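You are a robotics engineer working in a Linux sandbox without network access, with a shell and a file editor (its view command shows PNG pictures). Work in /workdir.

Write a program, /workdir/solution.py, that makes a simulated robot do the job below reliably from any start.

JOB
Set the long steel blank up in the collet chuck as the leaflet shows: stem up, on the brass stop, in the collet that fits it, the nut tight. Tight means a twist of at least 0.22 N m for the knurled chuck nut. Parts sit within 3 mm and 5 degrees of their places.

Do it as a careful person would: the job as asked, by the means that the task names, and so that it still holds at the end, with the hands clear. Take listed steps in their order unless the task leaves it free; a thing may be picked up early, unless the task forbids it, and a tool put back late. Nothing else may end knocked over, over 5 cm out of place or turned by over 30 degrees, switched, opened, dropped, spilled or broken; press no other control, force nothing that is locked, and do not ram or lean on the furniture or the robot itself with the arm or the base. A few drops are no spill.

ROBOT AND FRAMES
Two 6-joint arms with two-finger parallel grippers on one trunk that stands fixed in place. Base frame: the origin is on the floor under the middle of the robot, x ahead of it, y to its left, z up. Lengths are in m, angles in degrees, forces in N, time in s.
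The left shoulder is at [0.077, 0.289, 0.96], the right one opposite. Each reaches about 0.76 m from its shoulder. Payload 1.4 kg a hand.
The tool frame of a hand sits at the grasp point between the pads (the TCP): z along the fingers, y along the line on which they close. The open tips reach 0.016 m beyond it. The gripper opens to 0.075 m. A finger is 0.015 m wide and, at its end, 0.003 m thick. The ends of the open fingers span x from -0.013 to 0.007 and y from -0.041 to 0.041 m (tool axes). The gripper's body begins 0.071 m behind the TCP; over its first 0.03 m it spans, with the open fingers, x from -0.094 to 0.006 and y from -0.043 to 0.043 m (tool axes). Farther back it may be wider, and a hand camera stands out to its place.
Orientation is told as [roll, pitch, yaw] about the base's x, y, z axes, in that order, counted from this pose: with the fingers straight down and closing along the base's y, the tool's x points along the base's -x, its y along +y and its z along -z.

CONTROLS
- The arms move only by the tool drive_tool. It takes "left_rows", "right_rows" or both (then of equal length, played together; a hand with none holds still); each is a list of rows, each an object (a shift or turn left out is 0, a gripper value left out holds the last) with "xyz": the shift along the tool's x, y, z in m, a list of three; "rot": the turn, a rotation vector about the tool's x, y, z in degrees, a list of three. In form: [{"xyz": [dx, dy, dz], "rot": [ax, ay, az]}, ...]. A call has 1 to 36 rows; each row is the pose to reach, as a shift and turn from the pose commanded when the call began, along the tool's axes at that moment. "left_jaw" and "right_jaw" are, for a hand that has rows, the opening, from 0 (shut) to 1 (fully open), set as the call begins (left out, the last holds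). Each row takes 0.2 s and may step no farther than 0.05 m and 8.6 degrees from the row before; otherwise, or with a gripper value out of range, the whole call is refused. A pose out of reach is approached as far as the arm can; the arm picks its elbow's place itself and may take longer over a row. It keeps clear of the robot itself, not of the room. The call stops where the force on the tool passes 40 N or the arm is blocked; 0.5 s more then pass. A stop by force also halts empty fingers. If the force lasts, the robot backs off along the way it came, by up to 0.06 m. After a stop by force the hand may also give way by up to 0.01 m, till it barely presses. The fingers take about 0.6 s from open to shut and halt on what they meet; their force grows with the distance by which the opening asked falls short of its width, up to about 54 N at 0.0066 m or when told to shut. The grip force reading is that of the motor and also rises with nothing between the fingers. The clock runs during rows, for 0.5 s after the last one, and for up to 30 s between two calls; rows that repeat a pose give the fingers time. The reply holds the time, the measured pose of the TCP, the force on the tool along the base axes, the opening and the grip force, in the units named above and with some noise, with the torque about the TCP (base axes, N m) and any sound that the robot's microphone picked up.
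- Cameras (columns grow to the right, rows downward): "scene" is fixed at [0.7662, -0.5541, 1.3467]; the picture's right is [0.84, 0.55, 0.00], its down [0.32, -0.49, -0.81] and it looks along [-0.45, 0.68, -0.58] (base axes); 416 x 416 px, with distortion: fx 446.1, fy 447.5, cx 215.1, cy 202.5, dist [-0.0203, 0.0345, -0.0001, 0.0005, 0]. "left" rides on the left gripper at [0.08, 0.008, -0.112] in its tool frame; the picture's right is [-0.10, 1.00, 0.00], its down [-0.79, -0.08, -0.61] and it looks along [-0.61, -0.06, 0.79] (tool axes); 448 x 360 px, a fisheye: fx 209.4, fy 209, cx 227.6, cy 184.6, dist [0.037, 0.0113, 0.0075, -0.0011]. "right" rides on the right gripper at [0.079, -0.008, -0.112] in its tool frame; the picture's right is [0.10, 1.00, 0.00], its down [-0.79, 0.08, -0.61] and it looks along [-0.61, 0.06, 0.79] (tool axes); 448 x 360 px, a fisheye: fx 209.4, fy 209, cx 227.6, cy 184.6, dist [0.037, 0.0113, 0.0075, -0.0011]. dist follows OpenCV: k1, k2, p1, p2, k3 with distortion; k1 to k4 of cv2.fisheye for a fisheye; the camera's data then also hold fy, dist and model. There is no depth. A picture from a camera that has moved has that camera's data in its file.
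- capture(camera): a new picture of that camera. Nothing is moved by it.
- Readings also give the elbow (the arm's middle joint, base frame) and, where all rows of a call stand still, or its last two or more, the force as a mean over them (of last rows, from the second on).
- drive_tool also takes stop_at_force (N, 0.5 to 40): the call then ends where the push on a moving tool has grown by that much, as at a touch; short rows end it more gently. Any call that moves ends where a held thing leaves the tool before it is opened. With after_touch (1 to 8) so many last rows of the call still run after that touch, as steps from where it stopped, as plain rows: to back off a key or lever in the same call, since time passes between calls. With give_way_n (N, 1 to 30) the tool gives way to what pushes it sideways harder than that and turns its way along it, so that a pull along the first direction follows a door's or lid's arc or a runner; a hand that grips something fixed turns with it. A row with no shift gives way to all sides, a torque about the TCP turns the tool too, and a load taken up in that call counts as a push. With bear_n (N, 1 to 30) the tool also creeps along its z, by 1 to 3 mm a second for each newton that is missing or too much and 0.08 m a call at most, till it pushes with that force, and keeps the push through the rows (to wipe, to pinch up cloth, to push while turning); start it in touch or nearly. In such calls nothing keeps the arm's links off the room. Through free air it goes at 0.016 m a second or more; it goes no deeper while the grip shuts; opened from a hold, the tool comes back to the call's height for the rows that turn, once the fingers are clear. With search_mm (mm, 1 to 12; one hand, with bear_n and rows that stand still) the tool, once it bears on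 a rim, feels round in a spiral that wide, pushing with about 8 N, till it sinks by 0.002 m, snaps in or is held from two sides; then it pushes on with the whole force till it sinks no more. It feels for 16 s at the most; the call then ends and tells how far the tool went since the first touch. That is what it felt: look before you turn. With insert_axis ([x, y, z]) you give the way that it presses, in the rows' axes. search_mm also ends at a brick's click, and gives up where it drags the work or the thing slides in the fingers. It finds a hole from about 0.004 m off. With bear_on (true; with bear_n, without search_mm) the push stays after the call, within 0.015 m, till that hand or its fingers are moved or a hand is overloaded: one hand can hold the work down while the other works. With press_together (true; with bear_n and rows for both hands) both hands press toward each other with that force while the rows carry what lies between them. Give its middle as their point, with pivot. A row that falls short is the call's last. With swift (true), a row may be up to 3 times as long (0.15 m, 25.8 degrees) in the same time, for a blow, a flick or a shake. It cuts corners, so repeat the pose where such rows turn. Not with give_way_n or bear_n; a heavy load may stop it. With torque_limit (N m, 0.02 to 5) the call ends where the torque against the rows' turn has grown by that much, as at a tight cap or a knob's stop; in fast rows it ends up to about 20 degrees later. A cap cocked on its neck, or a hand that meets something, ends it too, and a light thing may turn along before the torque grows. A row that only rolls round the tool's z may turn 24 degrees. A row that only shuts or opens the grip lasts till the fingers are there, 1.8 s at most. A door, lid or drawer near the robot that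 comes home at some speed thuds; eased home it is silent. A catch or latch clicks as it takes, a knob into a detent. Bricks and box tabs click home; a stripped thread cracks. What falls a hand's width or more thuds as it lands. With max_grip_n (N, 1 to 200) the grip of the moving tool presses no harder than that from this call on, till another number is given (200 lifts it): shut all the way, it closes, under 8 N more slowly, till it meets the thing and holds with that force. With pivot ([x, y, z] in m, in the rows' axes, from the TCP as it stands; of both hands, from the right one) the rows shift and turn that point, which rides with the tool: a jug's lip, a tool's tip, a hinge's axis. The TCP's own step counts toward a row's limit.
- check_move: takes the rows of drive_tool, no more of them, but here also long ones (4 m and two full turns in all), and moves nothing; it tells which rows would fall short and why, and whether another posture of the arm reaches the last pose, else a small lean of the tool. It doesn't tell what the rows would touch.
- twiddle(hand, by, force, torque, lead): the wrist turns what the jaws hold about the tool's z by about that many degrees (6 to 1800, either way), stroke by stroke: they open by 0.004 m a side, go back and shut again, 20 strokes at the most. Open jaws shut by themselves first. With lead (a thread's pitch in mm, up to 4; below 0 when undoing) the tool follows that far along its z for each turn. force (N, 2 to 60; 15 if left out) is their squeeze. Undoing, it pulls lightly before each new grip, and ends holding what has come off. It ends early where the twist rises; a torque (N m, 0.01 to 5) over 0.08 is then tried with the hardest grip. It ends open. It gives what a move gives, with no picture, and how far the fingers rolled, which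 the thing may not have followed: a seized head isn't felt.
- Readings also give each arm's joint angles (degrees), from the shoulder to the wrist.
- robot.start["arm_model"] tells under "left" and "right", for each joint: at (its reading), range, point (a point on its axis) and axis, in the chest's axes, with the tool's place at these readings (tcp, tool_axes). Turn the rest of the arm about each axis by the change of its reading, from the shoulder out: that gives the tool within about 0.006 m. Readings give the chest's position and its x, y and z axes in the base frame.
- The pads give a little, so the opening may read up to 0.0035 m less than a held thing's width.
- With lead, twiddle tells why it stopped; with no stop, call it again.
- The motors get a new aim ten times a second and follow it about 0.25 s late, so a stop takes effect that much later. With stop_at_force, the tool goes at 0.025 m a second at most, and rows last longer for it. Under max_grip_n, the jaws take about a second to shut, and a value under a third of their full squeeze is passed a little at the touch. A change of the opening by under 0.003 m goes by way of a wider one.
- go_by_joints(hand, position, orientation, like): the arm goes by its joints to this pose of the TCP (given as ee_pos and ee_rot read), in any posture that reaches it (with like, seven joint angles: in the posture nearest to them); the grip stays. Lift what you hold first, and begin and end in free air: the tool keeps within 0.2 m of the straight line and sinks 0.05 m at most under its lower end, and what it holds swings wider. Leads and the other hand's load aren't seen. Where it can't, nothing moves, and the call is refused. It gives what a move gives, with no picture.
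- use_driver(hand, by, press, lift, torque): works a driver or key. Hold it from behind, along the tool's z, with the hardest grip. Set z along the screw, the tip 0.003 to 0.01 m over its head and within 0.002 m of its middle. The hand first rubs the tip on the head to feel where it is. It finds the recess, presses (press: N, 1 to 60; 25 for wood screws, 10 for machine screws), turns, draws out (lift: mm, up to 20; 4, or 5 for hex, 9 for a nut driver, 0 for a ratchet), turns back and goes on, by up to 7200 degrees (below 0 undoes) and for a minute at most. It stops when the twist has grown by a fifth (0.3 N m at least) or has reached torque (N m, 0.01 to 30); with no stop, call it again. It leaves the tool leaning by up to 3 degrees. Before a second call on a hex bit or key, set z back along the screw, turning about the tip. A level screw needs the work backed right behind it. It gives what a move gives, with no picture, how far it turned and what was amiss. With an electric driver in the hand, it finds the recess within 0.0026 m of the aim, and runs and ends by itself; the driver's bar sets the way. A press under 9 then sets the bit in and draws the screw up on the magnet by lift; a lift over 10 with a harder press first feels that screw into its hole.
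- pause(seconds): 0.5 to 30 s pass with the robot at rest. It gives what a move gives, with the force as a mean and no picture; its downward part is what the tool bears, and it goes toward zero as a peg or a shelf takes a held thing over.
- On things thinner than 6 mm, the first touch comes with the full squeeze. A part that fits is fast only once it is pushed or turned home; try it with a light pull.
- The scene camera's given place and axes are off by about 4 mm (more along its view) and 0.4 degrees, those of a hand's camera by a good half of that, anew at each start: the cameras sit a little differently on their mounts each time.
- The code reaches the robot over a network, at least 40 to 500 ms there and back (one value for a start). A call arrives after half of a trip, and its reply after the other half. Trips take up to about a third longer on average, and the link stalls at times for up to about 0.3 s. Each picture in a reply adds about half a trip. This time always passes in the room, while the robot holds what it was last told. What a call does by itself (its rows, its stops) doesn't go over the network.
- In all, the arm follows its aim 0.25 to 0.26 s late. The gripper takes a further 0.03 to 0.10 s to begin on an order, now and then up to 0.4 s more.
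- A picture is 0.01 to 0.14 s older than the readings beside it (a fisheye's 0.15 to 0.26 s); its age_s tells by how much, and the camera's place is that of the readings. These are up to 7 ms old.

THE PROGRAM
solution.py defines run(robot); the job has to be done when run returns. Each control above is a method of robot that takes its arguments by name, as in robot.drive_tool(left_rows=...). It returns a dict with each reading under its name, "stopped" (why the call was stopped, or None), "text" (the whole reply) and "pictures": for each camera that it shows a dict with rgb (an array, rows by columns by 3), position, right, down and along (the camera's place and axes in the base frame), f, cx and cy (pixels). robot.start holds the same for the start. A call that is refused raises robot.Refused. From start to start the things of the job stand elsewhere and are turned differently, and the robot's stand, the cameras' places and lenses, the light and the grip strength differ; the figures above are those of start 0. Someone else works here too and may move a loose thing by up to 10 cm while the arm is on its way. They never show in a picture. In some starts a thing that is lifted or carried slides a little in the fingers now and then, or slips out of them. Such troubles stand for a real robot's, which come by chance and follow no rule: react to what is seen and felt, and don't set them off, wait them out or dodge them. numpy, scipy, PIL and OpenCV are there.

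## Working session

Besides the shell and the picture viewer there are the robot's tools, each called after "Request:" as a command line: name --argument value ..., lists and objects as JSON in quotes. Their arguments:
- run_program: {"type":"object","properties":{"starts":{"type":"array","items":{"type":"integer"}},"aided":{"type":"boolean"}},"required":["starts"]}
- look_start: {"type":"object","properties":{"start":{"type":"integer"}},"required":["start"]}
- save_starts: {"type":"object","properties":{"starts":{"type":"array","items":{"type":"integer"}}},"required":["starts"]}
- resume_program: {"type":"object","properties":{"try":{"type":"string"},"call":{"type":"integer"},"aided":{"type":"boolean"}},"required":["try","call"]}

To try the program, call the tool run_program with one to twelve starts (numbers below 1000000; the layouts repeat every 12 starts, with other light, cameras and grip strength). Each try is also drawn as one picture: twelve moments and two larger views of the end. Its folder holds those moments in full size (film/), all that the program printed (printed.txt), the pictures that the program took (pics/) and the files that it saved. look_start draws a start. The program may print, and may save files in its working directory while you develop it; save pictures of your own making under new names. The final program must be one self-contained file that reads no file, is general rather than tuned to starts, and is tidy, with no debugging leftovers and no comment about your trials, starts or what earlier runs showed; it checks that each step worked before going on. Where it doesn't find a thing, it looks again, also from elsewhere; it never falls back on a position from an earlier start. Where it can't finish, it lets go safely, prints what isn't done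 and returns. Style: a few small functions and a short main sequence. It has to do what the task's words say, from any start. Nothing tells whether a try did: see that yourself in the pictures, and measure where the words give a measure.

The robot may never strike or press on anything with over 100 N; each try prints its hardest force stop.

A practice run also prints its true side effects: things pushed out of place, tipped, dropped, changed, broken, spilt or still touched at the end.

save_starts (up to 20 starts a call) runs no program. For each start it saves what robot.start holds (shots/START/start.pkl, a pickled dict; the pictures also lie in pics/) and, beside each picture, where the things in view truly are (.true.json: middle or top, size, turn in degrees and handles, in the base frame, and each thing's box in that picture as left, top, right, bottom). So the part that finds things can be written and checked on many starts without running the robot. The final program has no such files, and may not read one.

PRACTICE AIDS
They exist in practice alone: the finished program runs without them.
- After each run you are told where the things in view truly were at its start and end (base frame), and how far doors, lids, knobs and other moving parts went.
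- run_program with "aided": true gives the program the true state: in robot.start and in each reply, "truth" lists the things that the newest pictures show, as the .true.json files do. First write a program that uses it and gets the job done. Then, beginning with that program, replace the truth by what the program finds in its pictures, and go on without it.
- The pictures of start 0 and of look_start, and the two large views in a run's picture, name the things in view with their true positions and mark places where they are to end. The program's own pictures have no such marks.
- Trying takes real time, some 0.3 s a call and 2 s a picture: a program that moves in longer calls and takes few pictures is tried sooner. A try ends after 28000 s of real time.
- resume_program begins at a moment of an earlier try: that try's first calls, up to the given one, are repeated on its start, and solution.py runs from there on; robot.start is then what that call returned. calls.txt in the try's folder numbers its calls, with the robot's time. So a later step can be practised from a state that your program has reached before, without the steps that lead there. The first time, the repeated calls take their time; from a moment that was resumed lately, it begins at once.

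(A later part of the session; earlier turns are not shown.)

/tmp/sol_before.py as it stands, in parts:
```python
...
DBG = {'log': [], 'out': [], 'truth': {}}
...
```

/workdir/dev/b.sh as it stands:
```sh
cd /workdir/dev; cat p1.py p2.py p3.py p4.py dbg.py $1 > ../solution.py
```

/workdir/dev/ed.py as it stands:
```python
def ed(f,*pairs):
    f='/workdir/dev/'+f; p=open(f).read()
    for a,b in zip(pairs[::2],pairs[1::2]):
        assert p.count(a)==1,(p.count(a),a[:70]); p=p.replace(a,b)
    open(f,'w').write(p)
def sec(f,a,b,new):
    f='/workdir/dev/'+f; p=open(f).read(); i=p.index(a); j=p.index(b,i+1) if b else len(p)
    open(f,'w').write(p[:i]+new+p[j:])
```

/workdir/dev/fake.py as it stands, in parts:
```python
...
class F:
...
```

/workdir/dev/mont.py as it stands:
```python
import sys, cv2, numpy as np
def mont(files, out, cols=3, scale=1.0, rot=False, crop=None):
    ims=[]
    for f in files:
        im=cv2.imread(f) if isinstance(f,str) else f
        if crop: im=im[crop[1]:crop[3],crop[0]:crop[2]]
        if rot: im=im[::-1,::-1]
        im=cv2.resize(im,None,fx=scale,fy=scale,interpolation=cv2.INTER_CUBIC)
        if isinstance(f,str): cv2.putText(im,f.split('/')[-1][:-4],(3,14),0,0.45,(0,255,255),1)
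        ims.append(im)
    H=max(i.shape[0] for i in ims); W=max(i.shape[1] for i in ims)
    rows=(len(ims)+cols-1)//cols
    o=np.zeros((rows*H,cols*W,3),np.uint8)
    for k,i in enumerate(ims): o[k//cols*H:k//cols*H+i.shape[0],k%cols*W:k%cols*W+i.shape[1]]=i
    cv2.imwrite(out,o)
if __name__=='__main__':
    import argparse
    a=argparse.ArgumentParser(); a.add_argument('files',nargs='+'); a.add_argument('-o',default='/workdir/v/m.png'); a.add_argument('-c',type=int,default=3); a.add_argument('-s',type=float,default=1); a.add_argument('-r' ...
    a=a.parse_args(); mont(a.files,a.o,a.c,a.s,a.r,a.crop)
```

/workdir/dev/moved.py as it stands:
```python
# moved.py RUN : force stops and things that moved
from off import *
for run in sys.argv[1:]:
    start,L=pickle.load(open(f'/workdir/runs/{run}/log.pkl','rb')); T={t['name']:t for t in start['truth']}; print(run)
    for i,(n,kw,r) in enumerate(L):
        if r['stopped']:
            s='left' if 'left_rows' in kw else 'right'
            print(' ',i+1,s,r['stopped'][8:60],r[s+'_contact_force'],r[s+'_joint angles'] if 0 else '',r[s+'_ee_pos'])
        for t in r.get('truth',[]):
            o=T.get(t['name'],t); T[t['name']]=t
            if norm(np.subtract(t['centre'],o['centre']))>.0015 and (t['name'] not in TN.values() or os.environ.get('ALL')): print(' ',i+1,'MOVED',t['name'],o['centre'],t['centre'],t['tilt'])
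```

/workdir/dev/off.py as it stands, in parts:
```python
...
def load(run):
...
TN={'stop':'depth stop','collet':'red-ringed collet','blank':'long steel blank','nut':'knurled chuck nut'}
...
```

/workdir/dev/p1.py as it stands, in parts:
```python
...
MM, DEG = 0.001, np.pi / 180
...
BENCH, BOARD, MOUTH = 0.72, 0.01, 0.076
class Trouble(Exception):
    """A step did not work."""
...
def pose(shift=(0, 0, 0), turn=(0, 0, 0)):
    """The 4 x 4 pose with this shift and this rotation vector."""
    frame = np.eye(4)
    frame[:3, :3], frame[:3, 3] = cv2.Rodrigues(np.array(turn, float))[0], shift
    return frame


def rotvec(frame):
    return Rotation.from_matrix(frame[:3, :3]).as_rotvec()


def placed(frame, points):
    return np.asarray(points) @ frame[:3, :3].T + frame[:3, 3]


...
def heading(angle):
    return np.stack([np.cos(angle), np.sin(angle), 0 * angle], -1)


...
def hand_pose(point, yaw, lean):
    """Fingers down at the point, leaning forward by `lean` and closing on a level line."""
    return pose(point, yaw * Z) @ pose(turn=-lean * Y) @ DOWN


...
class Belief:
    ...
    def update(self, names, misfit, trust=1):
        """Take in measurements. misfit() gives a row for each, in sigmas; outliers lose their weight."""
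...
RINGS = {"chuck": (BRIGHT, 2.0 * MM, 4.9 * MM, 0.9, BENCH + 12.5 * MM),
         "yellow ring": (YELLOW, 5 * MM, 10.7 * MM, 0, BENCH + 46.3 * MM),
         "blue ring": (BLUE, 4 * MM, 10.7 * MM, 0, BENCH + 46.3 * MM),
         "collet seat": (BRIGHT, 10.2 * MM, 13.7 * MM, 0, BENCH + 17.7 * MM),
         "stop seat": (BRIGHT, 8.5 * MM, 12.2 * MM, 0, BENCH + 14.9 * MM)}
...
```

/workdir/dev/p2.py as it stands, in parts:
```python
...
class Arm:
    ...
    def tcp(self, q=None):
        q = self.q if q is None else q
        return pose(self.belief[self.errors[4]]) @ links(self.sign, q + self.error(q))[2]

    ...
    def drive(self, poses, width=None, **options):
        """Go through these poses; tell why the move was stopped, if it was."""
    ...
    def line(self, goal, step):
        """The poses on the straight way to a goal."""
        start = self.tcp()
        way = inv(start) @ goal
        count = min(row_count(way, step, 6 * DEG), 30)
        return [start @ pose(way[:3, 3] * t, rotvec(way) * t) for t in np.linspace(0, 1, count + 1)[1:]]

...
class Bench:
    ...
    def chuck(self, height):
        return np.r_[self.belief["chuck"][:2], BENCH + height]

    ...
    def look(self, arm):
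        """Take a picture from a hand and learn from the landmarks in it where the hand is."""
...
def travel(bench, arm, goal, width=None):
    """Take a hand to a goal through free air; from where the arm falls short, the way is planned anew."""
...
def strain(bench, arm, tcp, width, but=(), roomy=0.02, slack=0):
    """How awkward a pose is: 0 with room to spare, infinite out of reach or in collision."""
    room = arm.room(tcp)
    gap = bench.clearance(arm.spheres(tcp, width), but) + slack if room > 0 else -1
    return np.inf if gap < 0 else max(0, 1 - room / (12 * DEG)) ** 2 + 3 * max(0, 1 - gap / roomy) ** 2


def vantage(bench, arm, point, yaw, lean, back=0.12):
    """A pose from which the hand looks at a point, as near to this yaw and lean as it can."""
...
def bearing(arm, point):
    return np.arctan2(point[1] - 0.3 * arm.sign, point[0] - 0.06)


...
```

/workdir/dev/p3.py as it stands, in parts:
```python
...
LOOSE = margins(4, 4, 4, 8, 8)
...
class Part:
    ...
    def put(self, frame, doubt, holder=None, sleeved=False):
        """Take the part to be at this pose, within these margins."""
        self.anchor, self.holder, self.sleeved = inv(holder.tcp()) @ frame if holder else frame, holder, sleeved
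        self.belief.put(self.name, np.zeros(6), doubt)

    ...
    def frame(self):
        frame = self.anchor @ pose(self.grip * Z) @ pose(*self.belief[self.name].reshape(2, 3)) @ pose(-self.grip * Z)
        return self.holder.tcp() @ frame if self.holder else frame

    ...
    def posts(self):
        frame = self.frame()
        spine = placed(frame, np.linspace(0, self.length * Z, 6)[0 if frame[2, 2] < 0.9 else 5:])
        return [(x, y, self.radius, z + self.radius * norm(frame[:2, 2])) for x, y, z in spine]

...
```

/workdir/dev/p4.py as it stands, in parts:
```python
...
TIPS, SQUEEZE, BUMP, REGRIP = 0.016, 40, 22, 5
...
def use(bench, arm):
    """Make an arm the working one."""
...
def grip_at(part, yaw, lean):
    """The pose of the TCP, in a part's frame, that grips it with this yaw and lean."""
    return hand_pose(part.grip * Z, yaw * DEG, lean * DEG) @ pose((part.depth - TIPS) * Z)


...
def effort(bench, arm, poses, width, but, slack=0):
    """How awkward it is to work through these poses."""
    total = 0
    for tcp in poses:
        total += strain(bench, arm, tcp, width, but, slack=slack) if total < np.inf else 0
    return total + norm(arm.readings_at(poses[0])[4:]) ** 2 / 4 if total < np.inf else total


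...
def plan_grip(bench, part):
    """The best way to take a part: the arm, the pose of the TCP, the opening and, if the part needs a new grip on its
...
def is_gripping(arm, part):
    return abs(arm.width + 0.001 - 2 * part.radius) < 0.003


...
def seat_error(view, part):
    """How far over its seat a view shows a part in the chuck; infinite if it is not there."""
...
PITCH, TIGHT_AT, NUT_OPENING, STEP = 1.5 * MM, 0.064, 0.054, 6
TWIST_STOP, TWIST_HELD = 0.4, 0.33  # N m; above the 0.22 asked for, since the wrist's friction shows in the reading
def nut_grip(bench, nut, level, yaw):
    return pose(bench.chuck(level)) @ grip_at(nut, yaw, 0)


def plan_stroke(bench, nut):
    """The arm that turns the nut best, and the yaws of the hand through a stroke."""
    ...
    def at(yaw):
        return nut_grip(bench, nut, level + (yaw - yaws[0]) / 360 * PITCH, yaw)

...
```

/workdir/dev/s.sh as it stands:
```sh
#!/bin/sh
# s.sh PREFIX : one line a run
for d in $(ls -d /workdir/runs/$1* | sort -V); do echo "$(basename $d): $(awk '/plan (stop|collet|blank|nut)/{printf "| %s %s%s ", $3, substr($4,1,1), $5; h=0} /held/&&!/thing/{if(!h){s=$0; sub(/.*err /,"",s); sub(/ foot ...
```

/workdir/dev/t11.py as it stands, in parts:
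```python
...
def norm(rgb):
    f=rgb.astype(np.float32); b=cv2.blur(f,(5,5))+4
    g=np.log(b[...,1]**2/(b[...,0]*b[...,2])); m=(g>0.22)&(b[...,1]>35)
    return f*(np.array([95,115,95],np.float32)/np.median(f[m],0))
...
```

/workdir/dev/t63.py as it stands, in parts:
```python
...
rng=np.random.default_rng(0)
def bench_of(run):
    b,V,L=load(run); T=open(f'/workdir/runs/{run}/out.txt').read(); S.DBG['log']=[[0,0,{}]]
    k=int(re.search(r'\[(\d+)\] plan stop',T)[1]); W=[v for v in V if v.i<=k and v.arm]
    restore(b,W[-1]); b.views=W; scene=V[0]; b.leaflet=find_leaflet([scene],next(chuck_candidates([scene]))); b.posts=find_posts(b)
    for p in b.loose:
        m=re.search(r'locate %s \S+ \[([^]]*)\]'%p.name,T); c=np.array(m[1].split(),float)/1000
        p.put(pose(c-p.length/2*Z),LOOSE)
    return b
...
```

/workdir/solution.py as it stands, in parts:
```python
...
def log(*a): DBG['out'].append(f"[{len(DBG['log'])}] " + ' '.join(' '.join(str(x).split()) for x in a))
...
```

Request:
run_program --starts '[103,104,105,106,107,108,109,110,111,112,113,114]'

```text
start 103: the program ran to its end; ended at 502 s after 255 calls; force stops 0; side effects: none; picture: runs/037_start103/film.png
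truly, at the start (base frame, m): depth stop middle [0.373, -0.068, 0.735], turned -21.0 degrees; red-ringed collet middle [0.425, 0.209, 0.738], turned -24.0 degrees; long steel blank middle [0.599, -0.009, 0.772], turned -50.0 degrees; knurled chuck nut middle [0.473, 0.155, 0.733], turned -70.0 degrees; yellow-ringed collet middle [0.277, 0.117, 0.748], turned -45.0 degrees; blue-ringed collet middle [0.364, 0.204, 0.748], turned -45.0 degrees; collet board middle [0.32, 0.16, 0.729], turned -45.0 degrees; collet chuck leaflet middle [0.609, 0.198, 0.867], turned -46.0 degrees; chuck parts board middle [0.548, -0.052, 0.732], turned -50.0 degrees; round nozzle middle [0.574, -0.185, 0.746], turned -45.0 degrees; coolant valve fitting middle [0.634, -0.125, 0.759], turned -45.0 degrees; two-way branch middle [0.625, -0.236, 0.752], turned -45.0 degrees; hose board middle [0.631, -0.179, 0.73], turned -45.0 degrees; short hose piece middle [0.689, -0.173, 0.751], turned -45.0 degrees
truly, at the end (base frame, m): long steel blank middle [0.396, 0.009, 0.812], turned -40.0 degrees; knurled chuck nut middle [0.395, 0.009, 0.797], turned -95.0 degrees; blue-ringed collet middle [0.364, 0.204, 0.748], turned -45.0 degrees; collet board middle [0.32, 0.161, 0.729], turned -45.0 degrees; yellow-ringed collet middle [0.276, 0.117, 0.748], turned -45.0 degrees
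The nut went down by 4.2 mm and bore 0.54 N m.

start 104: the program ran to its end; ended at 464 s after 258 calls; force stops 0; side effects: none; picture: runs/037_start104/film.png
truly, at the start (base frame, m): depth stop middle [0.338, 0.073, 0.735], turned 33.0 degrees; red-ringed collet middle [0.634, 0.027, 0.738], turned -115.0 degrees; long steel blank middle [0.563, -0.018, 0.772], turned -48.0 degrees; knurled chuck nut middle [0.506, 0.132, 0.733], turned 42.0 degrees; yellow-ringed collet middle [0.277, 0.117, 0.748], turned -45.0 degrees; blue-ringed collet middle [0.364, 0.204, 0.748], turned -45.0 degrees; collet board middle [0.32, 0.16, 0.729], turned -45.0 degrees; chuck parts board middle [0.514, -0.062, 0.732], turned -48.0 degrees; collet chuck leaflet middle [0.601, 0.215, 0.867], turned -45.0 degrees; round nozzle middle [0.574, -0.185, 0.746], turned -45.0 degrees; coolant valve fitting middle [0.634, -0.125, 0.759], turned -45.0 degrees; two-way branch middle [0.625, -0.236, 0.752], turned -45.0 degrees; hose board middle [0.631, -0.179, 0.73], turned -45.0 degrees; short hose piece middle [0.689, -0.173, 0.751], turned -45.0 degrees
truly, at the end (base frame, m): long steel blank middle [0.396, 0.009, 0.812], turned -38.0 degrees; knurled chuck nut middle [0.395, 0.009, 0.797], turned 48.0 degrees; blue-ringed collet middle [0.364, 0.204, 0.748], turned -45.0 degrees; collet board middle [0.32, 0.16, 0.729], turned -45.0 degrees; yellow-ringed collet middle [0.277, 0.117, 0.748], turned -45.0 degrees
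The nut went down by 4.4 mm and bore 0.44 N m.

start 105: the program ran to its end; ended at 478 s after 275 calls; force stops 0; side effects: none; picture: runs/037_start105/film.png
truly, at the start (base frame, m): depth stop middle [0.494, 0.047, 0.735], turned -75.0 degrees; red-ringed collet middle [0.395, 0.13, 0.738], turned 58.0 degrees; long steel blank middle [0.587, 0.038, 0.772], turned -43.0 degrees; knurled chuck nut middle [0.685, -0.032, 0.733], turned 93.0 degrees; blue-ringed collet middle [0.364, 0.204, 0.748], turned -45.0 degrees; yellow-ringed collet middle [0.277, 0.117, 0.748], turned -45.0 degrees; collet board middle [0.32, 0.16, 0.729], turned -45.0 degrees; collet chuck leaflet middle [0.598, 0.213, 0.867], turned -44.0 degrees; round nozzle middle [0.574, -0.185, 0.746], turned -45.0 degrees; chuck parts board middle [0.542, -0.01, 0.732], turned -43.0 degrees; coolant valve fitting middle [0.634, -0.125, 0.759], turned -45.0 degrees; two-way branch middle [0.625, -0.236, 0.752], turned -45.0 degrees; hose board middle [0.631, -0.179, 0.73], turned -45.0 degrees; short hose piece middle [0.689, -0.173, 0.751], turned -45.0 degrees
truly, at the end (base frame, m): red-ringed collet middle [0.395, 0.009, 0.788], turned -17.0 degrees; long steel blank middle [0.395, 0.009, 0.812], turned -54.0 degrees; knurled chuck nut middle [0.395, 0.009, 0.797], turned 92.0 degrees; blue-ringed collet middle [0.364, 0.204, 0.748], turned -45.0 degrees; yellow-ringed collet middle [0.277, 0.117, 0.748], turned -45.0 degrees; collet board middle [0.32, 0.16, 0.729], turned -45.0 degrees
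the stop is not where it was
The nut went down by 5.8 mm and bore 0.69 N m.

start 106: the program ran to its end; ended at 536 s after 281 calls; force stops 0; side effects: none; picture: runs/037_start106/film.png
truly, at the start (base frame, m): depth stop middle [0.43, 0.167, 0.735], turned -132.0 degrees; red-ringed collet middle [0.479, 0.206, 0.738], turned -130.0 degrees; long steel blank middle [0.563, 0.055, 0.772], turned -25.0 degrees; knurled chuck nut middle [0.679, -0.024, 0.733], turned -113.0 degrees; blue-ringed collet middle [0.364, 0.204, 0.748], turned -45.0 degrees; yellow-ringed collet middle [0.276, 0.117, 0.748], turned -45.0 degrees; collet board middle [0.32, 0.161, 0.729], turned -45.0 degrees; collet chuck leaflet middle [0.601, 0.215, 0.867], turned -45.0 degrees; chuck parts board middle [0.535, -0.004, 0.732], turned -25.0 degrees; round nozzle middle [0.574, -0.185, 0.746], turned -45.0 degrees; coolant valve fitting middle [0.634, -0.125, 0.759], turned -45.0 degrees; two-way branch middle [0.625, -0.236, 0.752], turned -45.0 degrees; hose board middle [0.631, -0.179, 0.73], turned -45.0 degrees; short hose piece middle [0.689, -0.173, 0.751], turned -45.0 degrees
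truly, at the end (base frame, m): red-ringed collet middle [0.395, 0.009, 0.788], turned -134.0 degrees; long steel blank middle [0.395, 0.009, 0.812], turned -23.0 degrees; knurled chuck nut middle [0.395, 0.009, 0.797], turned -119.0 degrees; blue-ringed collet middle [0.364, 0.204, 0.748], turned -45.0 degrees; yellow-ringed collet middle [0.276, 0.117, 0.748], turned -45.0 degrees; collet board middle [0.32, 0.161, 0.729], turned -45.0 degrees
The nut went down by 4.5 mm and bore 0.51 N m.

start 107: the program ran to its end; ended at 537 s after 279 calls; force stops 0; side effects: none; picture: runs/037_start107/film.png
truly, at the start (base frame, m): depth stop middle [0.487, 0.136, 0.735], turned -63.0 degrees; red-ringed collet middle [0.561, 0.156, 0.738], turned -172.0 degrees; long steel blank middle [0.654, -0.087, 0.772], turned -84.0 degrees; knurled chuck nut middle [0.604, 0.038, 0.733], turned -17.0 degrees; round nozzle middle [0.475, -0.187, 0.746], turned -90.0 degrees; two-way branch middle [0.475, -0.259, 0.752], turned -90.0 degrees; coolant valve fitting middle [0.56, -0.187, 0.759], turned -90.0 degrees; hose board middle [0.52, -0.223, 0.73], turned -90.0 degrees; short hose piece middle [0.565, -0.259, 0.751], turned -90.0 degrees; chuck parts board middle [0.588, -0.094, 0.732], turned -84.0 degrees; yellow-ringed collet middle [0.478, 0.237, 0.748], turned -90.0 degrees
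truly, at the end (base frame, m): long steel blank middle [0.486, 0.077, 0.812], turned -72.0 degrees; knurled chuck nut middle [0.486, 0.077, 0.796], turned -89.0 degrees; two-way branch middle [0.475, -0.259, 0.752], turned -90.0 degrees; yellow-ringed collet middle [0.478, 0.237, 0.748], turned -90.0 degrees; round nozzle middle [0.475, -0.187, 0.746], turned -90.0 degrees
The nut went down by 4.4 mm and bore 0.41 N m.

start 108: the program ran to its end; ended at 512 s after 291 calls; force stops 0; side effects: none; picture: runs/037_start108/film.png
truly, at the start (base frame, m): depth stop middle [0.583, -0.093, 0.735], turned 144.0 degrees; red-ringed collet middle [0.455, 0.123, 0.738], turned -141.0 degrees; long steel blank middle [0.579, -0.003, 0.772], turned -38.0 degrees; knurled chuck nut middle [0.489, 0.046, 0.733], turned 11.0 degrees; yellow-ringed collet middle [0.276, 0.117, 0.748], turned -45.0 degrees; blue-ringed collet middle [0.364, 0.204, 0.748], turned -45.0 degrees; collet board middle [0.32, 0.161, 0.729], turned -45.0 degrees; collet chuck leaflet middle [0.606, 0.169, 0.867], turned -42.0 degrees; chuck parts board middle [0.538, -0.055, 0.732], turned -38.0 degrees; round nozzle middle [0.574, -0.185, 0.746], turned -45.0 degrees
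truly, at the end (base frame, m): long steel blank middle [0.396, 0.009, 0.812], turned -25.0 degrees; knurled chuck nut middle [0.395, 0.009, 0.796], turned -114.0 degrees; blue-ringed collet middle [0.364, 0.204, 0.748], turned -45.0 degrees; yellow-ringed collet middle [0.276, 0.117, 0.748], turned -45.0 degrees; collet board middle [0.32, 0.161, 0.729], turned -45.0 degrees
the stop is not where it was
The nut went down by 4.4 mm and bore 0.44 N m.

start 109: the program ran to its end; ended at 450 s after 257 calls; force stops 0; side effects: none; picture: runs/037_start109/film.png
truly, at the start (base frame, m): depth stop middle [0.46, 0.155, 0.735], turned 83.0 degrees; red-ringed collet middle [0.499, 0.024, 0.738], turned 103.0 degrees; long steel blank middle [0.602, -0.036, 0.772], turned -47.0 degrees; knurled chuck nut middle [0.577, 0.071, 0.733], turned -178.0 degrees; blue-ringed collet middle [0.364, 0.204, 0.748], turned -45.0 degrees; yellow-ringed collet middle [0.277, 0.117, 0.748], turned -45.0 degrees; collet board middle [0.32, 0.16, 0.729], turned -45.0 degrees; collet chuck leaflet middle [0.601, 0.215, 0.867], turned -45.0 degrees; chuck parts board middle [0.554, -0.081, 0.732], turned -47.0 degrees; round nozzle middle [0.574, -0.185, 0.746], turned -45.0 degrees; coolant valve fitting middle [0.634, -0.125, 0.759], turned -45.0 degrees; two-way branch middle [0.625, -0.236, 0.752], turned -45.0 degrees; hose board middle [0.631, -0.179, 0.73], turned -45.0 degrees; short hose piece middle [0.689, -0.173, 0.751], turned -45.0 degrees
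truly, at the end (base frame, m): long steel blank middle [0.395, 0.009, 0.812], turned -27.0 degrees; knurled chuck nut middle [0.395, 0.009, 0.797], turned 148.0 degrees; blue-ringed collet middle [0.364, 0.204, 0.748], turned -45.0 degrees; yellow-ringed collet middle [0.277, 0.117, 0.748], turned -45.0 degrees; collet board middle [0.32, 0.16, 0.729], turned -45.0 degrees
The nut went down by 4.1 mm and bore 0.47 N m.

start 110: the program ran to its end; ended at 522 s after 279 calls; force stops 0; side effects: none; picture: runs/037_start110/film.png
truly, at the start (base frame, m): depth stop middle [0.395, -0.088, 0.735], turned -100.0 degrees; red-ringed collet middle [0.499, -0.007, 0.738], turned -52.0 degrees; long steel blank middle [0.622, 0.001, 0.772], turned -41.0 degrees; knurled chuck nut middle [0.488, 0.143, 0.733], turned -172.0 degrees; yellow-ringed collet middle [0.277, 0.117, 0.748], turned -45.0 degrees; collet board middle [0.32, 0.16, 0.729], turned -45.0 degrees; blue-ringed collet middle [0.364, 0.204, 0.748], turned -45.0 degrees; round nozzle middle [0.574, -0.185, 0.746], turned -45.0 degrees; chuck parts board middle [0.578, -0.049, 0.732], turned -41.0 degrees; coolant valve fitting middle [0.634, -0.125, 0.759], turned -45.0 degrees; two-way branch middle [0.625, -0.236, 0.752], turned -45.0 degrees; collet chuck leaflet middle [0.606, 0.218, 0.867], turned -46.0 degrees; hose board middle [0.631, -0.179, 0.73], turned -45.0 degrees; short hose piece middle [0.689, -0.173, 0.751], turned -45.0 degrees
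truly, at the end (base frame, m): long steel blank middle [0.396, 0.009, 0.812], turned -39.0 degrees; knurled chuck nut middle [0.395, 0.009, 0.796], turned 87.0 degrees; blue-ringed collet middle [0.364, 0.204, 0.748], turned -45.0 degrees; yellow-ringed collet middle [0.277, 0.117, 0.748], turned -45.0 degrees; collet board middle [0.32, 0.16, 0.729], turned -45.0 degrees
The nut went down by 4.1 mm and bore 0.41 N m.

start 111: the program ran to its end; ended at 558 s after 290 calls; force stops 0; side effects: none; picture: runs/037_start111/film.png
truly, at the start (base frame, m): depth stop middle [0.69, -0.039, 0.735], turned 109.0 degrees; red-ringed collet middle [0.408, 0.145, 0.738], turned -157.0 degrees; long steel blank middle [0.593, -0.019, 0.772], turned -45.0 degrees; knurled chuck nut middle [0.503, 0.086, 0.733], turned 49.0 degrees; yellow-ringed collet middle [0.277, 0.117, 0.748], turned -45.0 degrees; blue-ringed collet middle [0.364, 0.204, 0.748], turned -45.0 degrees; collet board middle [0.32, 0.16, 0.729], turned -45.0 degrees; chuck parts board middle [0.547, -0.066, 0.732], turned -45.0 degrees; round nozzle middle [0.574, -0.185, 0.746], turned -45.0 degrees; collet chuck leaflet middle [0.608, 0.178, 0.867], turned -47.0 degrees; coolant valve fitting middle [0.634, -0.125, 0.759], turned -45.0 degrees; two-way branch middle [0.625, -0.236, 0.752], turned -45.0 degrees; hose board middle [0.631, -0.179, 0.73], turned -45.0 degrees; short hose piece middle [0.689, -0.173, 0.751], turned -45.0 degrees
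truly, at the end (base frame, m): long steel blank middle [0.395, 0.009, 0.812], turned -54.0 degrees; knurled chuck nut middle [0.395, 0.009, 0.797], turned 34.0 degrees; blue-ringed collet middle [0.364, 0.204, 0.748], turned -45.0 degrees; collet board middle [0.32, 0.16, 0.729], turned -45.0 degrees; yellow-ringed collet middle [0.277, 0.117, 0.748], turned -45.0 degrees
The nut went down by 4.3 mm and bore 0.66 N m.

start 112: the program ran to its end; ended at 459 s after 259 calls; force stops 0; side effects: none; picture: runs/037_start112/film.png
truly, at the start (base frame, m): depth stop middle [0.571, 0.103, 0.735], turned 8.0 degrees; red-ringed collet middle [0.568, 0.183, 0.738], turned 120.0 degrees; long steel blank middle [0.624, -0.027, 0.772], turned -106.0 degrees; knurled chuck nut middle [0.433, 0.183, 0.738], turned 116.0 degrees; yellow-ringed collet middle [0.478, 0.287, 0.748], turned -90.0 degrees; round nozzle middle [0.475, -0.137, 0.746], turned -90.0 degrees; two-way branch middle [0.475, -0.209, 0.752], turned -90.0 degrees; collet board middle [0.54, 0.287, 0.729], turned -90.0 degrees; blue-ringed collet middle [0.602, 0.287, 0.748], turned -90.0 degrees; hose board middle [0.52, -0.173, 0.73], turned -90.0 degrees; coolant valve fitting middle [0.56, -0.137, 0.759], turned -90.0 degrees; chuck parts board middle [0.561, -0.009, 0.732], turned -106.0 degrees; short hose piece middle [0.565, -0.209, 0.751], turned -90.0 degrees; collet chuck leaflet middle [0.764, 0.122, 0.867], turned -87.0 degrees
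truly, at the end (base frame, m): long steel blank middle [0.486, 0.127, 0.812], turned -106.0 degrees; knurled chuck nut middle [0.486, 0.127, 0.797], turned 114.0 degrees; yellow-ringed collet middle [0.478, 0.287, 0.748], turned -90.0 degrees; two-way branch middle [0.475, -0.209, 0.752], turned -90.0 degrees
The nut went down by 4.1 mm and bore 0.57 N m.

start 113: the program ran to its end; ended at 548 s after 277 calls; force stops 0; side effects: none; picture: runs/037_start113/film.png
truly, at the start (base frame, m): depth stop middle [0.447, -0.056, 0.735], turned -14.0 degrees; red-ringed collet middle [0.407, 0.113, 0.738], turned -1.0 degrees; long steel blank middle [0.575, -0.02, 0.772], turned -41.0 degrees; knurled chuck nut middle [0.469, 0.085, 0.733], turned 123.0 degrees; yellow-ringed collet middle [0.277, 0.117, 0.748], turned -45.0 degrees; blue-ringed collet middle [0.364, 0.204, 0.748], turned -45.0 degrees; collet board middle [0.32, 0.16, 0.729], turned -45.0 degrees; chuck parts board middle [0.532, -0.071, 0.732], turned -41.0 degrees; round nozzle middle [0.574, -0.185, 0.746], turned -45.0 degrees; collet chuck leaflet middle [0.623, 0.191, 0.867], turned -45.0 degrees; coolant valve fitting middle [0.634, -0.125, 0.759], turned -45.0 degrees; two-way branch middle [0.625, -0.236, 0.752], turned -45.0 degrees; hose board middle [0.631, -0.179, 0.73], turned -45.0 degrees; short hose piece middle [0.689, -0.173, 0.751], turned -45.0 degrees
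truly, at the end (base frame, m): long steel blank middle [0.396, 0.009, 0.812], turned -38.0 degrees; knurled chuck nut middle [0.395, 0.009, 0.796], turned 62.0 degrees; blue-ringed collet middle [0.364, 0.204, 0.748], turned -45.0 degrees; collet board middle [0.32, 0.16, 0.729], turned -45.0 degrees; yellow-ringed collet middle [0.277, 0.117, 0.748], turned -45.0 degrees
The nut went down by 4.5 mm and bore 0.44 N m.

start 114: the program ran to its end; ended at 413 s after 230 calls; force stops 0; side effects: none; picture: runs/037_start114/film.png
truly, at the start (base frame, m): depth stop middle [0.423, 0.444, 0.735], turned 109.0 degrees; red-ringed collet middle [0.427, 0.238, 0.738], turned -17.0 degrees; long steel blank middle [0.573, 0.371, 0.772], turned -38.0 degrees; knurled chuck nut middle [0.266, 0.356, 0.733], turned -51.0 degrees; yellow-ringed collet middle [0.241, 0.435, 0.748], turned -45.0 degrees; collet board middle [0.285, 0.479, 0.729], turned -45.0 degrees; blue-ringed collet middle [0.329, 0.522, 0.748], turned -45.0 degrees; round nozzle middle [0.539, 0.133, 0.746], turned -45.0 degrees; two-way branch middle [0.59, 0.082, 0.752], turned -45.0 degrees; chuck parts board middle [0.533, 0.318, 0.732], turned -38.0 degrees; collet chuck leaflet middle [0.565, 0.533, 0.867], turned -45.0 degrees; hose board middle [0.596, 0.139, 0.73], turned -45.0 degrees; coolant valve fitting middle [0.599, 0.193, 0.759], turned -45.0 degrees
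truly, at the end (base frame, m): long steel blank middle [0.36, 0.327, 0.812], turned 43.0 degrees; knurled chuck nut middle [0.36, 0.327, 0.797], turned 95.0 degrees; yellow-ringed collet middle [0.241, 0.435, 0.748], turned -45.0 degrees; collet board middle [0.285, 0.479, 0.729], turned -45.0 degrees; blue-ringed collet middle [0.329, 0.522, 0.748], turned -45.0 degrees; collet chuck leaflet middle [0.565, 0.533, 0.867], turned -45.0 degrees; chuck parts board middle [0.533, 0.318, 0.732], turned -38.0 degrees
The nut went down by 3.7 mm and bore 0.58 N m.
```

```bash
cd /workdir/dev; sh s.sh 037; head -3 fake.py moved.py | cut -c1-200; grep -l "plan_grip" t*.py; cat > t67.py <<'E'
from off import *
np.set_printoptions(precision=3)
for n in range(12):
    s=pickle.load(open(f'/workdir/shots/{n}/start.pkl','rb')); import json
    T={}
    for f in glob.glob(f'/workdir/shots/{n}/pics/*.true.json'):
        j=json.load(open(f)); j=j if isinstance(j,list) else j['things']
        T.update({t['name']:t for t in j})
    c=T['collet board']; F=pose(c['centre'],c['yaw']*DEG*Z)@pose([0.160,-0.054,0]); F[2,3]=BENCH
    g=lambda k:(placed(inv(F),T[k]['centre'])[:2]*1000).round().astype(int).tolist() if k in T else None
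    print(n,F[:2,3].round(3),c['yaw'],'cam',np.round(s['pictures']['scene']['position'],2),[g(k) for k in list(TN.values())+['collet chuck leaflet']])
print({k:g(k) for k in T})
E
python3 t67.py
```

```text
037_start103: | stop l0 | collet l0 | blank r35 | nut l0 
037_start104: | stop r0 | collet l40 | blank r25 | nut l0 
037_start105: | stop l10 LOST[38] | stop l15 | collet l0 | blank l30 | nut r50 ![207] BLOCK[207] 
037_start106: | stop l0 | collet l-25 | blank l20 SLID[110] ![114] BLOCK[114] | nut r50 SLID[187] ![197] BLOCK[197] 
037_start107: | stop l5 | collet l10 | blank r40 ![158] BLOCK[158] | nut l30 
037_start108: | stop r30 LOST[68] | stop r35 | collet l5 | blank r30 | nut l10 
037_start109: | stop l5 | collet l15 | blank r35 | nut l25 
037_start110: | stop r5 | collet r15 | blank r40 | nut l5 
037_start111: | stop r50 | collet l0 | blank l35 | nut l0 
037_start112: | stop l20 | collet l15 | blank r40 | nut l10 
037_start113: | stop r0 | collet l0 | blank r25 | nut l0 
037_start114: | stop l0 | collet l0 | blank l0 | nut l0 
==> fake.py <==
# kinematic dry run: checks the rows' limits
import sys,pickle,os; sys.path.insert(0,'/workdir'); os.chdir('/tmp')
from solution import *

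==> moved.py <==
# moved.py RUN : force stops and things that moved
from off import *
for run in sys.argv[1:]:
t18.py
t31.py
t39.py
t52.py
0 [0.395 0.009] -45.0 cam [ 0.77 -0.55  1.35] [[205, 61], [-38, 123], [139, 121], [40, 93], [36, 263]]
1 [0.395 0.009] -45.0 cam [ 0.59 -0.66  1.29] [[-57, 149], [63, 84], [178, 115], [85, 173], [0, 292]]
2 [0.395 0.009] -45.0 cam [ 0.45 -0.29  1.68] [[68, -68], [85, 62], [166, 155], [-29, 161], [1, 297]]
3 [0.395 0.009] -45.0 cam [ 0.7  -0.85  1.77] [[242, 175], [-87, 106], [160, 120], [22, 131], [31, 270]]Traceback (most recent call last):
  File "/workdir/dev/t67.py", line 9, in <module>
    c=T['collet board']; F=pose(c['centre'],c['yaw']*DEG*Z)@pose([0.160,-0.054,0]); F[2,3]=BENCH
      ~^^^^^^^^^^^^^^^^
KeyError: 'collet board'
```

```bash
cd /workdir/dev; cat t52.py | cut -c1-220; cat fake.py | cut -c1-200; ls ../shots | tr '\n' ' '; cat > t67.py <<'E'
from off import *
np.set_printoptions(precision=3); import json; A={}
for n in range(12):
    T={}; cams=[]
    for m in range(n,100,12):
        if not os.path.exists(f'/workdir/shots/{m}'): continue
        s=pickle.load(open(f'/workdir/shots/{m}/start.pkl','rb')); cams.append(np.round(s['pictures']['scene']['position'],1).tolist())
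        for f in glob.glob(f'/workdir/shots/{m}/pics/*.true.json'):
            j=json.load(open(f)); j=j if isinstance(j,list) else j['things']
            T.update({t['name']:t for t in j})
    c=T['yellow-ringed collet']; F=pose(c['centre'],c['yaw']*DEG*Z)@pose([0.160,0.008,0]); F[2,3]=BENCH
    g=lambda k:(placed(inv(F),T[k]['centre'])[:2]*1000).round().astype(int).tolist() if k in T else None
    print(n,F[:2,3].round(3),c['yaw'],'cam',cams[:2],[g(k) for k in list(TN.values())+['collet chuck leaflet']]); A.update({k:g(k) for k in T})
print(A)
E
python3 t67.py
```

```text
# feasibility of fallen parts near where they stood: t52.py part n RUN...
from t36 import *
import time
name,n=sys.argv[1],int(sys.argv[2])
for run in sys.argv[3:]:
    pk=f'/tmp/b_{run}.pkl'
    b,V,L,v=setup(run,34); rng=np.random.default_rng(int(run.split('start')[1])%12); res=[]; t=time.time()
    part=[p for p in b.loose if p.name==name][0]; k=b.loose.index(part)
    for p in b.loose[:k]: b.posts['nose'].append((*b.chuck(0)[:2],p.radius,BENCH+p.seat+p.length))
    b.loose=b.loose[k:]; home=part.foot()*[1,1,0]; cache={}; R=S.rests
    S.rests=lambda b,p: cache.setdefault(0,None) or cache.update({0:R(b,p)}) or cache[0]
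    while len(res)<n:
        at=home+rng.uniform(0,.3)*(b.chuck(0)*[1,1,0]-home)+np.r_[rng.normal(0,.035,2),0]; tilt=82 if name=='collet' else 90
        A=part.attitudes(tilt,0); a=A[rng.integers(len(A))]
        if not b.vacant((at+(BENCH+.01)*Z)[None])[0] or norm((at-b.chuck(0))[:2])<.07: continue
        part.put(pose(at)@a,LOOSE); S.DBG['out']=['']
        try: plan_grip(b,part); l=S.DBG['out'][-1]; res.append(('V' if 'VIA' in l else '')+str(round(float(l.split('[')[2].split()[0]))))
        except Trouble: res.append('X' if not holds(b,part,part.frame(),5,(0,20,-20,40,-40) if name=='blank' else (0,)) else 'x')
    print(run,name,(home*1000).round()[:2],'spots',len(free_spots(b,part)),' '.join(res),round(time.time()-t),flush=True); S.rests=R
# kinematic dry run: checks the rows' limits
import sys,pickle,os; sys.path.insert(0,'/workdir'); os.chdir('/tmp')
from solution import *
class F:
    Refused=ValueError
    def __init__(s,i): s.start=pickle.load(open(f'/workdir/shots/{i}/start.pkl','rb')); s.r=dict(s.start)
    def pause(s,**k): return dict(s.r)
    def capture(s,**k): return dict(s.r)
    def drive_tool(s,**k):
        for side in ('left','right'):
            if side+'_rows' in k:
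                T=pose(s.r[side+'_ee_pos'],Rotation.from_euler('xyz',s.r[side+'_ee_rot'],degrees=True).as_rotvec())@DOWN; P=np.eye(4)
                for r in k[side+'_rows']:
                    Q=pose(r['xyz'],np.array(r['rot'])*DEG); d=inv(P)@Q; P=Q
                    assert norm(d[:3,3])<.05 and norm(rotvec(d))<8.6*DEG,(norm(d[:3,3]),norm(rotvec(d))/DEG)
                T=T@P; s.r[side+'_ee_pos']=T[:3,3]; s.r[side+'_ee_rot']=Rotation.from_matrix((T@DOWN)[:3,:3]).as_euler('xyz',degrees=True); print(side,len(k[side+'_rows']),T[:3,3],s.r[side+'_ee_rot'])
        return dict(s.r)
run(F(int(sys.argv[1]))); print(open('out.txt').read())
0 1 10 11 12 13 14 15 16 17 18 19 2 20 21 22 23 24 25 26 27 28 29 3 30 31 32 33 34 35 36 37 38 39 4 40 41 42 43 44 45 46 47 5 6 7 8 9 0 [0.396 0.01 ] -45.0 cam [[0.8, -0.6, 1.3], [0.6, -0.6, 1.4]] [[205, 60], [-38, 122], [139, 120], [40, 92], [36, 261]]
1 [0.396 0.01 ] -45.0 cam [[0.6, -0.7, 1.3], [0.4, -0.3, 1.6]] [[-57, 148], [63, 83], [178, 114], [85, 172], [0, 290]]
2 [0.395 0.01 ] -45.0 cam [[0.5, -0.3, 1.7], [0.5, -0.3, 1.7]] [[69, -69], [85, 62], [167, 155], [-29, 161], [2, 297]]
3 [0.396 0.01 ] -45.0 cam [[0.7, -0.9, 1.8], [0.3, -0.2, 1.7]] [[242, 174], [-87, 104], [160, 119], [22, 130], [31, 269]]
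4 [0.486 0.127] -90.0 cam [[0.3, 0.3, 1.7], [0.2, -0.1, 1.7]] [[24, 85], [-56, 82], [154, 138], [-56, -53], [5, 278]]
5 [0.395 0.01 ] -45.0 cam [[0.5, -0.3, 1.6], [0.3, -0.1, 1.8]] [[83, -9], [-65, 82], [148, 107], [-1, 106], [33, 290]]
6 [0.36  0.328] -45.0 cam [[0.7, -0.3, 1.3], [0.4, -0.0, 1.7]] [[-38, 127], [111, -16], [120, 182], [-86, -46], [0, 290]]
7 [0.396 0.01 ] -45.0 cam [[0.5, -0.7, 1.3], [0.3, -0.1, 1.7]] [[39, -71], [-120, 162], [157, 131], [-48, 157], [17, 284]]
8 [0.395 0.01 ] -45.0 cam [[0.2, -0.2, 2.0], [0.3, -0.2, 1.7]] [[-85, 5], [157, 182], [138, 99], [-8, 165], [1, 291]]
9 [0.395 0.01 ] -45.0 cam [[0.5, -0.3, 1.6], [0.4, -0.2, 1.7]] [[44, 97], [-85, 85], [115, 157], [235, 176], [0, 288]]
10 [0.396 0.01 ] -45.0 cam [[0.0, 0.1, 1.7], [0.1, -0.2, 2.2]] [[-87, 136], [-79, 197], [86, 150], [224, 177], [0, 290]]
11 [0.486 0.077] -90.0 cam [[0.3, 0.1, 1.7], [0.2, 0.2, 1.6]] [[-59, 1], [-79, 75], [164, 168], [39, 118], None]
{'depth stop': [-59, 1], 'red-ringed collet': [-79, 75], 'long steel blank': [164, 168], 'knurled chuck nut': [39, 118], 'yellow-ringed collet': [-160, -8], 'blue-ringed collet': [-160, 116], 'collet board': [-160, 54], 'collet chuck leaflet': [0, 290], 'chuck parts board': [171, 102], 'round nozzle': [264, -11], 'coolant valve fitting': [264, 74], 'two-way branch': [336, -11], 'hose board': [300, 34], 'short hose piece': [336, 79]}
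```

```bash
cd /workdir/dev; cat > t68.py <<'E'
# synthetic layouts: can every part be planned?
from t63 import *
seed,n=int(sys.argv[1]),int(sys.argv[2]); rng=np.random.default_rng(seed)
for run,yaw in [(r,{'037_start114':-45,'037_start107':-90,'037_start112':-90}.get(r,-45)) for r in sys.argv[3:]]:
    b=bench_of(run); F=pose(b.chuck(0),yaw*DEG*Z); parts=list(b.loose); nose=list(b.posts['nose'])
    for a in b.arms: a.calibrated=True
    for i in range(n):
        b.loose=list(parts); b.posts['nose']=list(nose)
        bl=np.array([rng.uniform(85,180),rng.uniform(95,185)]); at={'blank':bl}
        for p in parts:
            while p.name not in at:
                c=np.array([rng.uniform(-135,250),rng.uniform(-75,200)]); r=p.radius*1000
                box=lambda m,h: (abs(c-m)<np.add(h,r)).all()
                if box([0,0],[50,41]) or box([-160,54],[35,95]) or box([300,34],[72,85]) or box(bl+[0,-65],[28,92]) or any(norm(c-o)<55 for o in at.values()): continue
                at[p.name]=c
            p.put(pose(placed(F,np.r_[at[p.name]/1000,p.stand])),LOOSE)
        out=[]
        for p in parts:
            S.DBG['out']=['']
            try: plan_grip(b,p); l=S.DBG['out'][-1]; out.append(('V' if 'VIA' in l else '')+str(round(float(l.split('[')[2].split()[0]))))
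            except Trouble: out.append('X')
            b.loose.remove(p); b.posts['nose'].append((*b.chuck(0)[:2],p.radius,BENCH+p.seat+p.length))
        if any(not o.isdigit() or int(o)>8 for o in out): print(run[-3:],out,[at[p.name].round().astype(int).tolist() for p in parts],flush=True)
    print(run,'done',n,flush=True)
E
(timeout 560 python3 t68.py 1 60 037_start109 > /tmp/a.txt &  timeout 560 python3 t68.py 2 20 037_start114 037_start107 037_start112 > /tmp/b.txt; wait); cat /tmp/a.txt /tmp/b.txt
```

```text
109 ['1', '9', '2', '1'] [[3, 185], [178, 194], [97, 182], [14, 94]]
109 ['15', '1', '2', '0'] [[230, 189], [-11, 74], [111, 121], [101, -64]]
037_start114 done 20
107 ['2', '1', '2', '13'] [[182, 57], [198, -67], [125, 108], [189, 115]]
037_start107 done 20
112 ['11', '1', '2', '2'] [[127, 189], [-100, 25], [135, 103], [7, 120]]
037_start112 done 20
```

```bash
cd /workdir/dev; cat > t69.py <<'E'
# synthetic stands
from t63 import *
for spec in sys.argv[1:]:
    x,y,yaw=map(float,spec.split(',')); b=bench_of('037_start109')
    M=pose([x,y,BENCH],yaw*DEG*Z)@inv(pose(b.chuck(0),-45*DEG*Z)); mv=lambda p: placed(M,[p[0],p[1],BENCH])[:2]
    for n in RINGS:
        if n in b.belief: b.belief.mean[b.belief.slots[n][:2]]=mv(b.belief[n])
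    b.belief.mean[b.belief.slots['chuck'][2]]+=(yaw+45)*DEG; b.leaflet=M@b.leaflet; b.views=[]
    b.posts={k:[(*mv(p),*p[2:]) for p in v] for k,v in b.posts.items()}; S.rests=lambda b,p:[]
    for p in b.loose: p.put(M@p.frame(),LOOSE)
    for a in b.arms: a.calibrated=True
    out=[]; parts=list(b.loose)
    cal=[sum(vantage(b,a,b.chuck(.012)+s*heading(bearing(a,b.chuck(0))+a.sign*t*DEG),bearing(a,b.chuck(0))+a.sign*t*DEG,l*DEG,.13) is not None for t,l,s in ((35, 0, 0), (70, 0, 0.04), (40, 20, 0.08), (0, 35, 0), (-35, 15, 0.06), (-70, 0, 0), (0, 15, 0.08))) for a in b.arms]
    top=[round(min(strain(b,a,hand_pose(b.chuck(.1)+.06*heading(bearing(a,b.chuck(0))+t*DEG),bearing(a,b.chuck(0))+t*DEG,l*DEG),.05) for t in range(-110,111,10) for l in (-10,0,10)),1) for a in b.arms]
    for p in parts:
        S.DBG['out']=['']
        try: plan_grip(b,p); l=S.DBG['out'][-1]; out.append(l.split()[3][0]+l.split()[4]+':'+str(round(float(l.split('[')[2].split()[0]))))
        except Trouble: out.append('X')
        b.loose.remove(p); b.posts['nose'].append((*b.chuck(0)[:2],p.radius,BENCH+p.seat+p.length))
    try: a,ys=plan_stroke(b,p); st=(a.side,int(np.ptp(ys)))
    except Trouble: st='X'
    print(spec,'dist',[round(float(norm((b.chuck(0)-a.shoulder)[:2])),2) for a in b.arms],cal,[float(t) for t in top],out,st,flush=True)
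E
(timeout 560 python3 t69.py .486,-.023,-90 .486,.027,-90 .486,.227,-90 .486,.377,-90 .486,-.173,-90 .536,.127,-90 .536,.027,-90 .586,.177,-90 > /tmp/a.txt &  timeout 560 python3 t69.py .43,.115,-45 .325,.08,-45 .43,-.03,-45 .5,.186,-45 .466,-.06,-45 .5,-.186,-135 .43,-.256,-135 .57,-.115,-135 > /tmp/b.txt; wait); cat /tmp/a.txt /tmp/b.txt
```

```text
.486,-.023,-90 dist [0.53, 0.51] [7, 7] [0.0, 0.0] ['l40:3', 'r20:1', 'r20:1', 'r35:2'] ('right', 36)
.486,.027,-90 dist [0.51, 0.54] [7, 7] [0.0, 0.0] ['l35:2', 'r25:2', 'r20:2', 'r40:3'] ('left', 24)
.486,.227,-90 dist [0.43, 0.68] [7, 7] [0.0, inf] ['l25:2', 'l15:1', 'l30:2', 'l35:2'] ('left', 144)
.486,.377,-90 dist [0.43, 0.8] [7, 0] [0.0, inf] ['l30:2', 'l10:1', 'l20:1', 'l30:2'] ('left', 144)
.486,-.173,-90 dist [0.64, 0.44] [7, 7] [inf, 0.0] ['r30:2', 'r10:1', 'r20:1', 'r30:2'] ('right', 144)
.536,.127,-90 dist [0.51, 0.64] [7, 7] [0.0, inf] ['l40:3', 'l35:2', 'r45:3', 'X'] ('left', 30)
.536,.027,-90 dist [0.55, 0.58] [7, 7] [0.6, inf] ['l45:3', 'r35:2', 'r35:2', 'r50:6'] X
.586,.177,-90 dist [0.54, 0.71] [7, 6] [0.0, inf] ['l50:4', 'l45:3', 'X', 'X'] X
.43,.115,-45 dist [0.41, 0.56] [7, 7] [0.0, 0.7] ['l0:0', 'l0:1', 'l35:2', 'l25:2'] ('left', 144)
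.325,.08,-45 dist [0.34, 0.46] [7, 7] [0.0, 0.0] ['l0:0', 'l0:0', 'l20:1', 'l0:0'] ('left', 144)
.43,-.03,-45 dist [0.5, 0.46] [7, 7] [0.0, 0.0] ['l15:1', 'r20:1', 'r35:2', 'l35:2'] ('right', 144)
.5,.186,-45 dist [0.45, 0.66] [7, 7] [0.0, inf] ['l10:1', 'l20:1', 'l50:3', 'l35:2'] ('left', 144)
.466,-.06,-45 dist [0.54, 0.47] [7, 7] [0.1, 0.0] ['l25:2', 'r25:2', 'r40:3', 'l45:3'] ('right', 144)
.5,-.186,-135 dist [0.66, 0.45] [7, 7] [inf, 0.0] ['r25:2', 'r0:0', 'r5:0', 'r5:1'] ('right', 144)
.43,-.256,-135 dist [0.67, 0.37] [7, 7] [inf, 0.0] ['r10:1', 'r0:0', 'r0:0', 'r0:0'] ('right', 144)
.57,-.115,-135 dist [0.66, 0.54] [7, 7] [inf, 0.0] ['r45:4', 'r25:2', 'r25:2', 'r25:2'] X
```

```bash
cd /workdir/dev; mkdir -p bak037; cp p1.py p2.py p3.py p4.py bak037/; grep -h "stroke plan" ../runs/037*/out.txt; python3 - <<'E'
from ed import *
sec('p4.py','def nut_grip(','# ---------------------------------------------------------------- the job','''def on_nut(bench, grip, level, turn=0):
    """The pose of the TCP with this grip on the nut, once it has screwed it down from this level by so many degrees."""
    return pose(bench.chuck(level - turn / 360 * PITCH), -turn * DEG * Z) @ grip


def plan_stroke(bench, nut):
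    """The arm that turns the nut best, its grip at the start of a stroke and the stroke's length in degrees."""
    options = []
    for arm, lean in product([arm for arm in bench.arms if arm.calibrated], (0, 15, 30)):
        grips = [grip_at(nut, -yaw, lean) for yaw in range(0, 360, STEP)]
        cost = [effort(bench, arm, [on_nut(bench, grip, TIGHT_AT), on_nut(bench, grip, 0.095)], NUT_OPENING, ["nose"])
                + lean / 5 + 0.5 * (arm is not bench.arm) for grip in grips] * 2
        options += [(max(cost[first:first + count]) + 40 / count, arm, grip, STEP * (count - 1))
                    for first, grip in enumerate(grips) for count in range(5, 26)]
    best = min(options, key=lambda option: option[0])
    if best[0] == np.inf:
        raise Trouble("no hand reaches the nut from above")
    log('stroke plan', best[1].side, best[0], best[2][:3, 2], best[3])
    return best[1:]


def stroke(bench, nut, grip, level, span):
    """Grip the nut, turn it by `span`, let go and turn back; tell the twists that it bore if it came to a stop."""
    def turning(turns):
        return [on_nut(bench, grip, level, turn) for turn in turns]

    arm, twists = bench.arm, []
    arm.drive(turning([0, 0]), 0, max_grip_n=SQUEEZE)
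    if not is_gripping(arm, nut):
        raise Trouble("the fingers did not get the nut on the chuck")
    if arm.drive(turning(range(STEP, span + 1, STEP)), torque_limit=TWIST_STOP):
        while len(twists) < 8 and sum(twist > TWIST_HELD for twist in twists) < 3:
            arm.drive([arm.tcp() @ pose(turn=-2 * DEG * arm.tcp()[2, :3])] * 2)
            twists.append(arm.torque[2])
    turned = -rotvec(arm.tcp() @ inv(grip))[2] / DEG
    log('stroke', round(turned), round(level * 1000, 1), arm.width, np.array(twists), arm.torque, arm.force)
    arm.drive([arm.tcp()], NUT_OPENING)
    arm.drive(turning(np.linspace(turned, 0, int(abs(turned) / 7) + 2)[1:]))
    return [twist for twist in twists if twist > TWIST_HELD]


def tighten(bench, nut):
    """Screw the nut down stroke by stroke until it holds the twist."""
    def measure(expected):
        error = seat_error(bench.look(arm), nut)
        return nut.seat + error if abs(error) < 0.006 else expected

    arm, grip, span = plan_stroke(bench, nut)
    use(bench, arm)
    travel(bench, arm, on_nut(bench, grip, nut.seat + 0.027), NUT_OPENING)
    bench.look(arm)
    arm.drive(arm.line(on_nut(bench, grip, nut.seat), 0.005), stop_at_force=BUMP)
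    levels, twists = [measure(nut.seat)], []
    while len(twists) < 3 and len(levels) * span < 8 * 360:
        twists += stroke(bench, nut, grip, levels[-1], span)
        levels.append(measure(levels[-1] - span / 360 * PITCH))
    if len(twists) < 3 or np.ptp(levels) < PITCH:
        raise Trouble("the nut does not run down and come tight")
    print(f"The nut went down by {np.ptp(levels) / MM:.1f} mm and bore {max(twists):.2f} N m.")


''')
E
sh b.sh; sed -i 's/if arm.calibrated\], (0, 15, 30))/if arm.calibrated], (15, 30))/' ../solution.py; grep -n "if arm.calibrated\], " ../solution.py
```

```text
[192] stroke plan left 1.941619842488059 [390 246]
[195] stroke plan left 1.9467008664179803 [390 246]
[212] stroke plan right 1.9649698824709463 [474 330]
[218] stroke plan right 1.9623969817757776 [474 330]
[209] stroke plan left 2.1854312991557485 [384 240]
[221] stroke plan left 1.9689202767806013 [390 246]
[194] stroke plan left 1.9706938381466728 [390 246]
[209] stroke plan left 1.9670050217544188 [390 246]
[227] stroke plan left 1.944350415960406 [390 246]
[196] stroke plan left 1.9722014904506537 [414 270]
[206] stroke plan left 1.9657590768477688 [390 246]
[161] stroke plan left 1.9265581750698875 [432 288]
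1375:    for arm, lean in product([arm for arm in bench.arms if arm.calibrated], (15, 30)):
```

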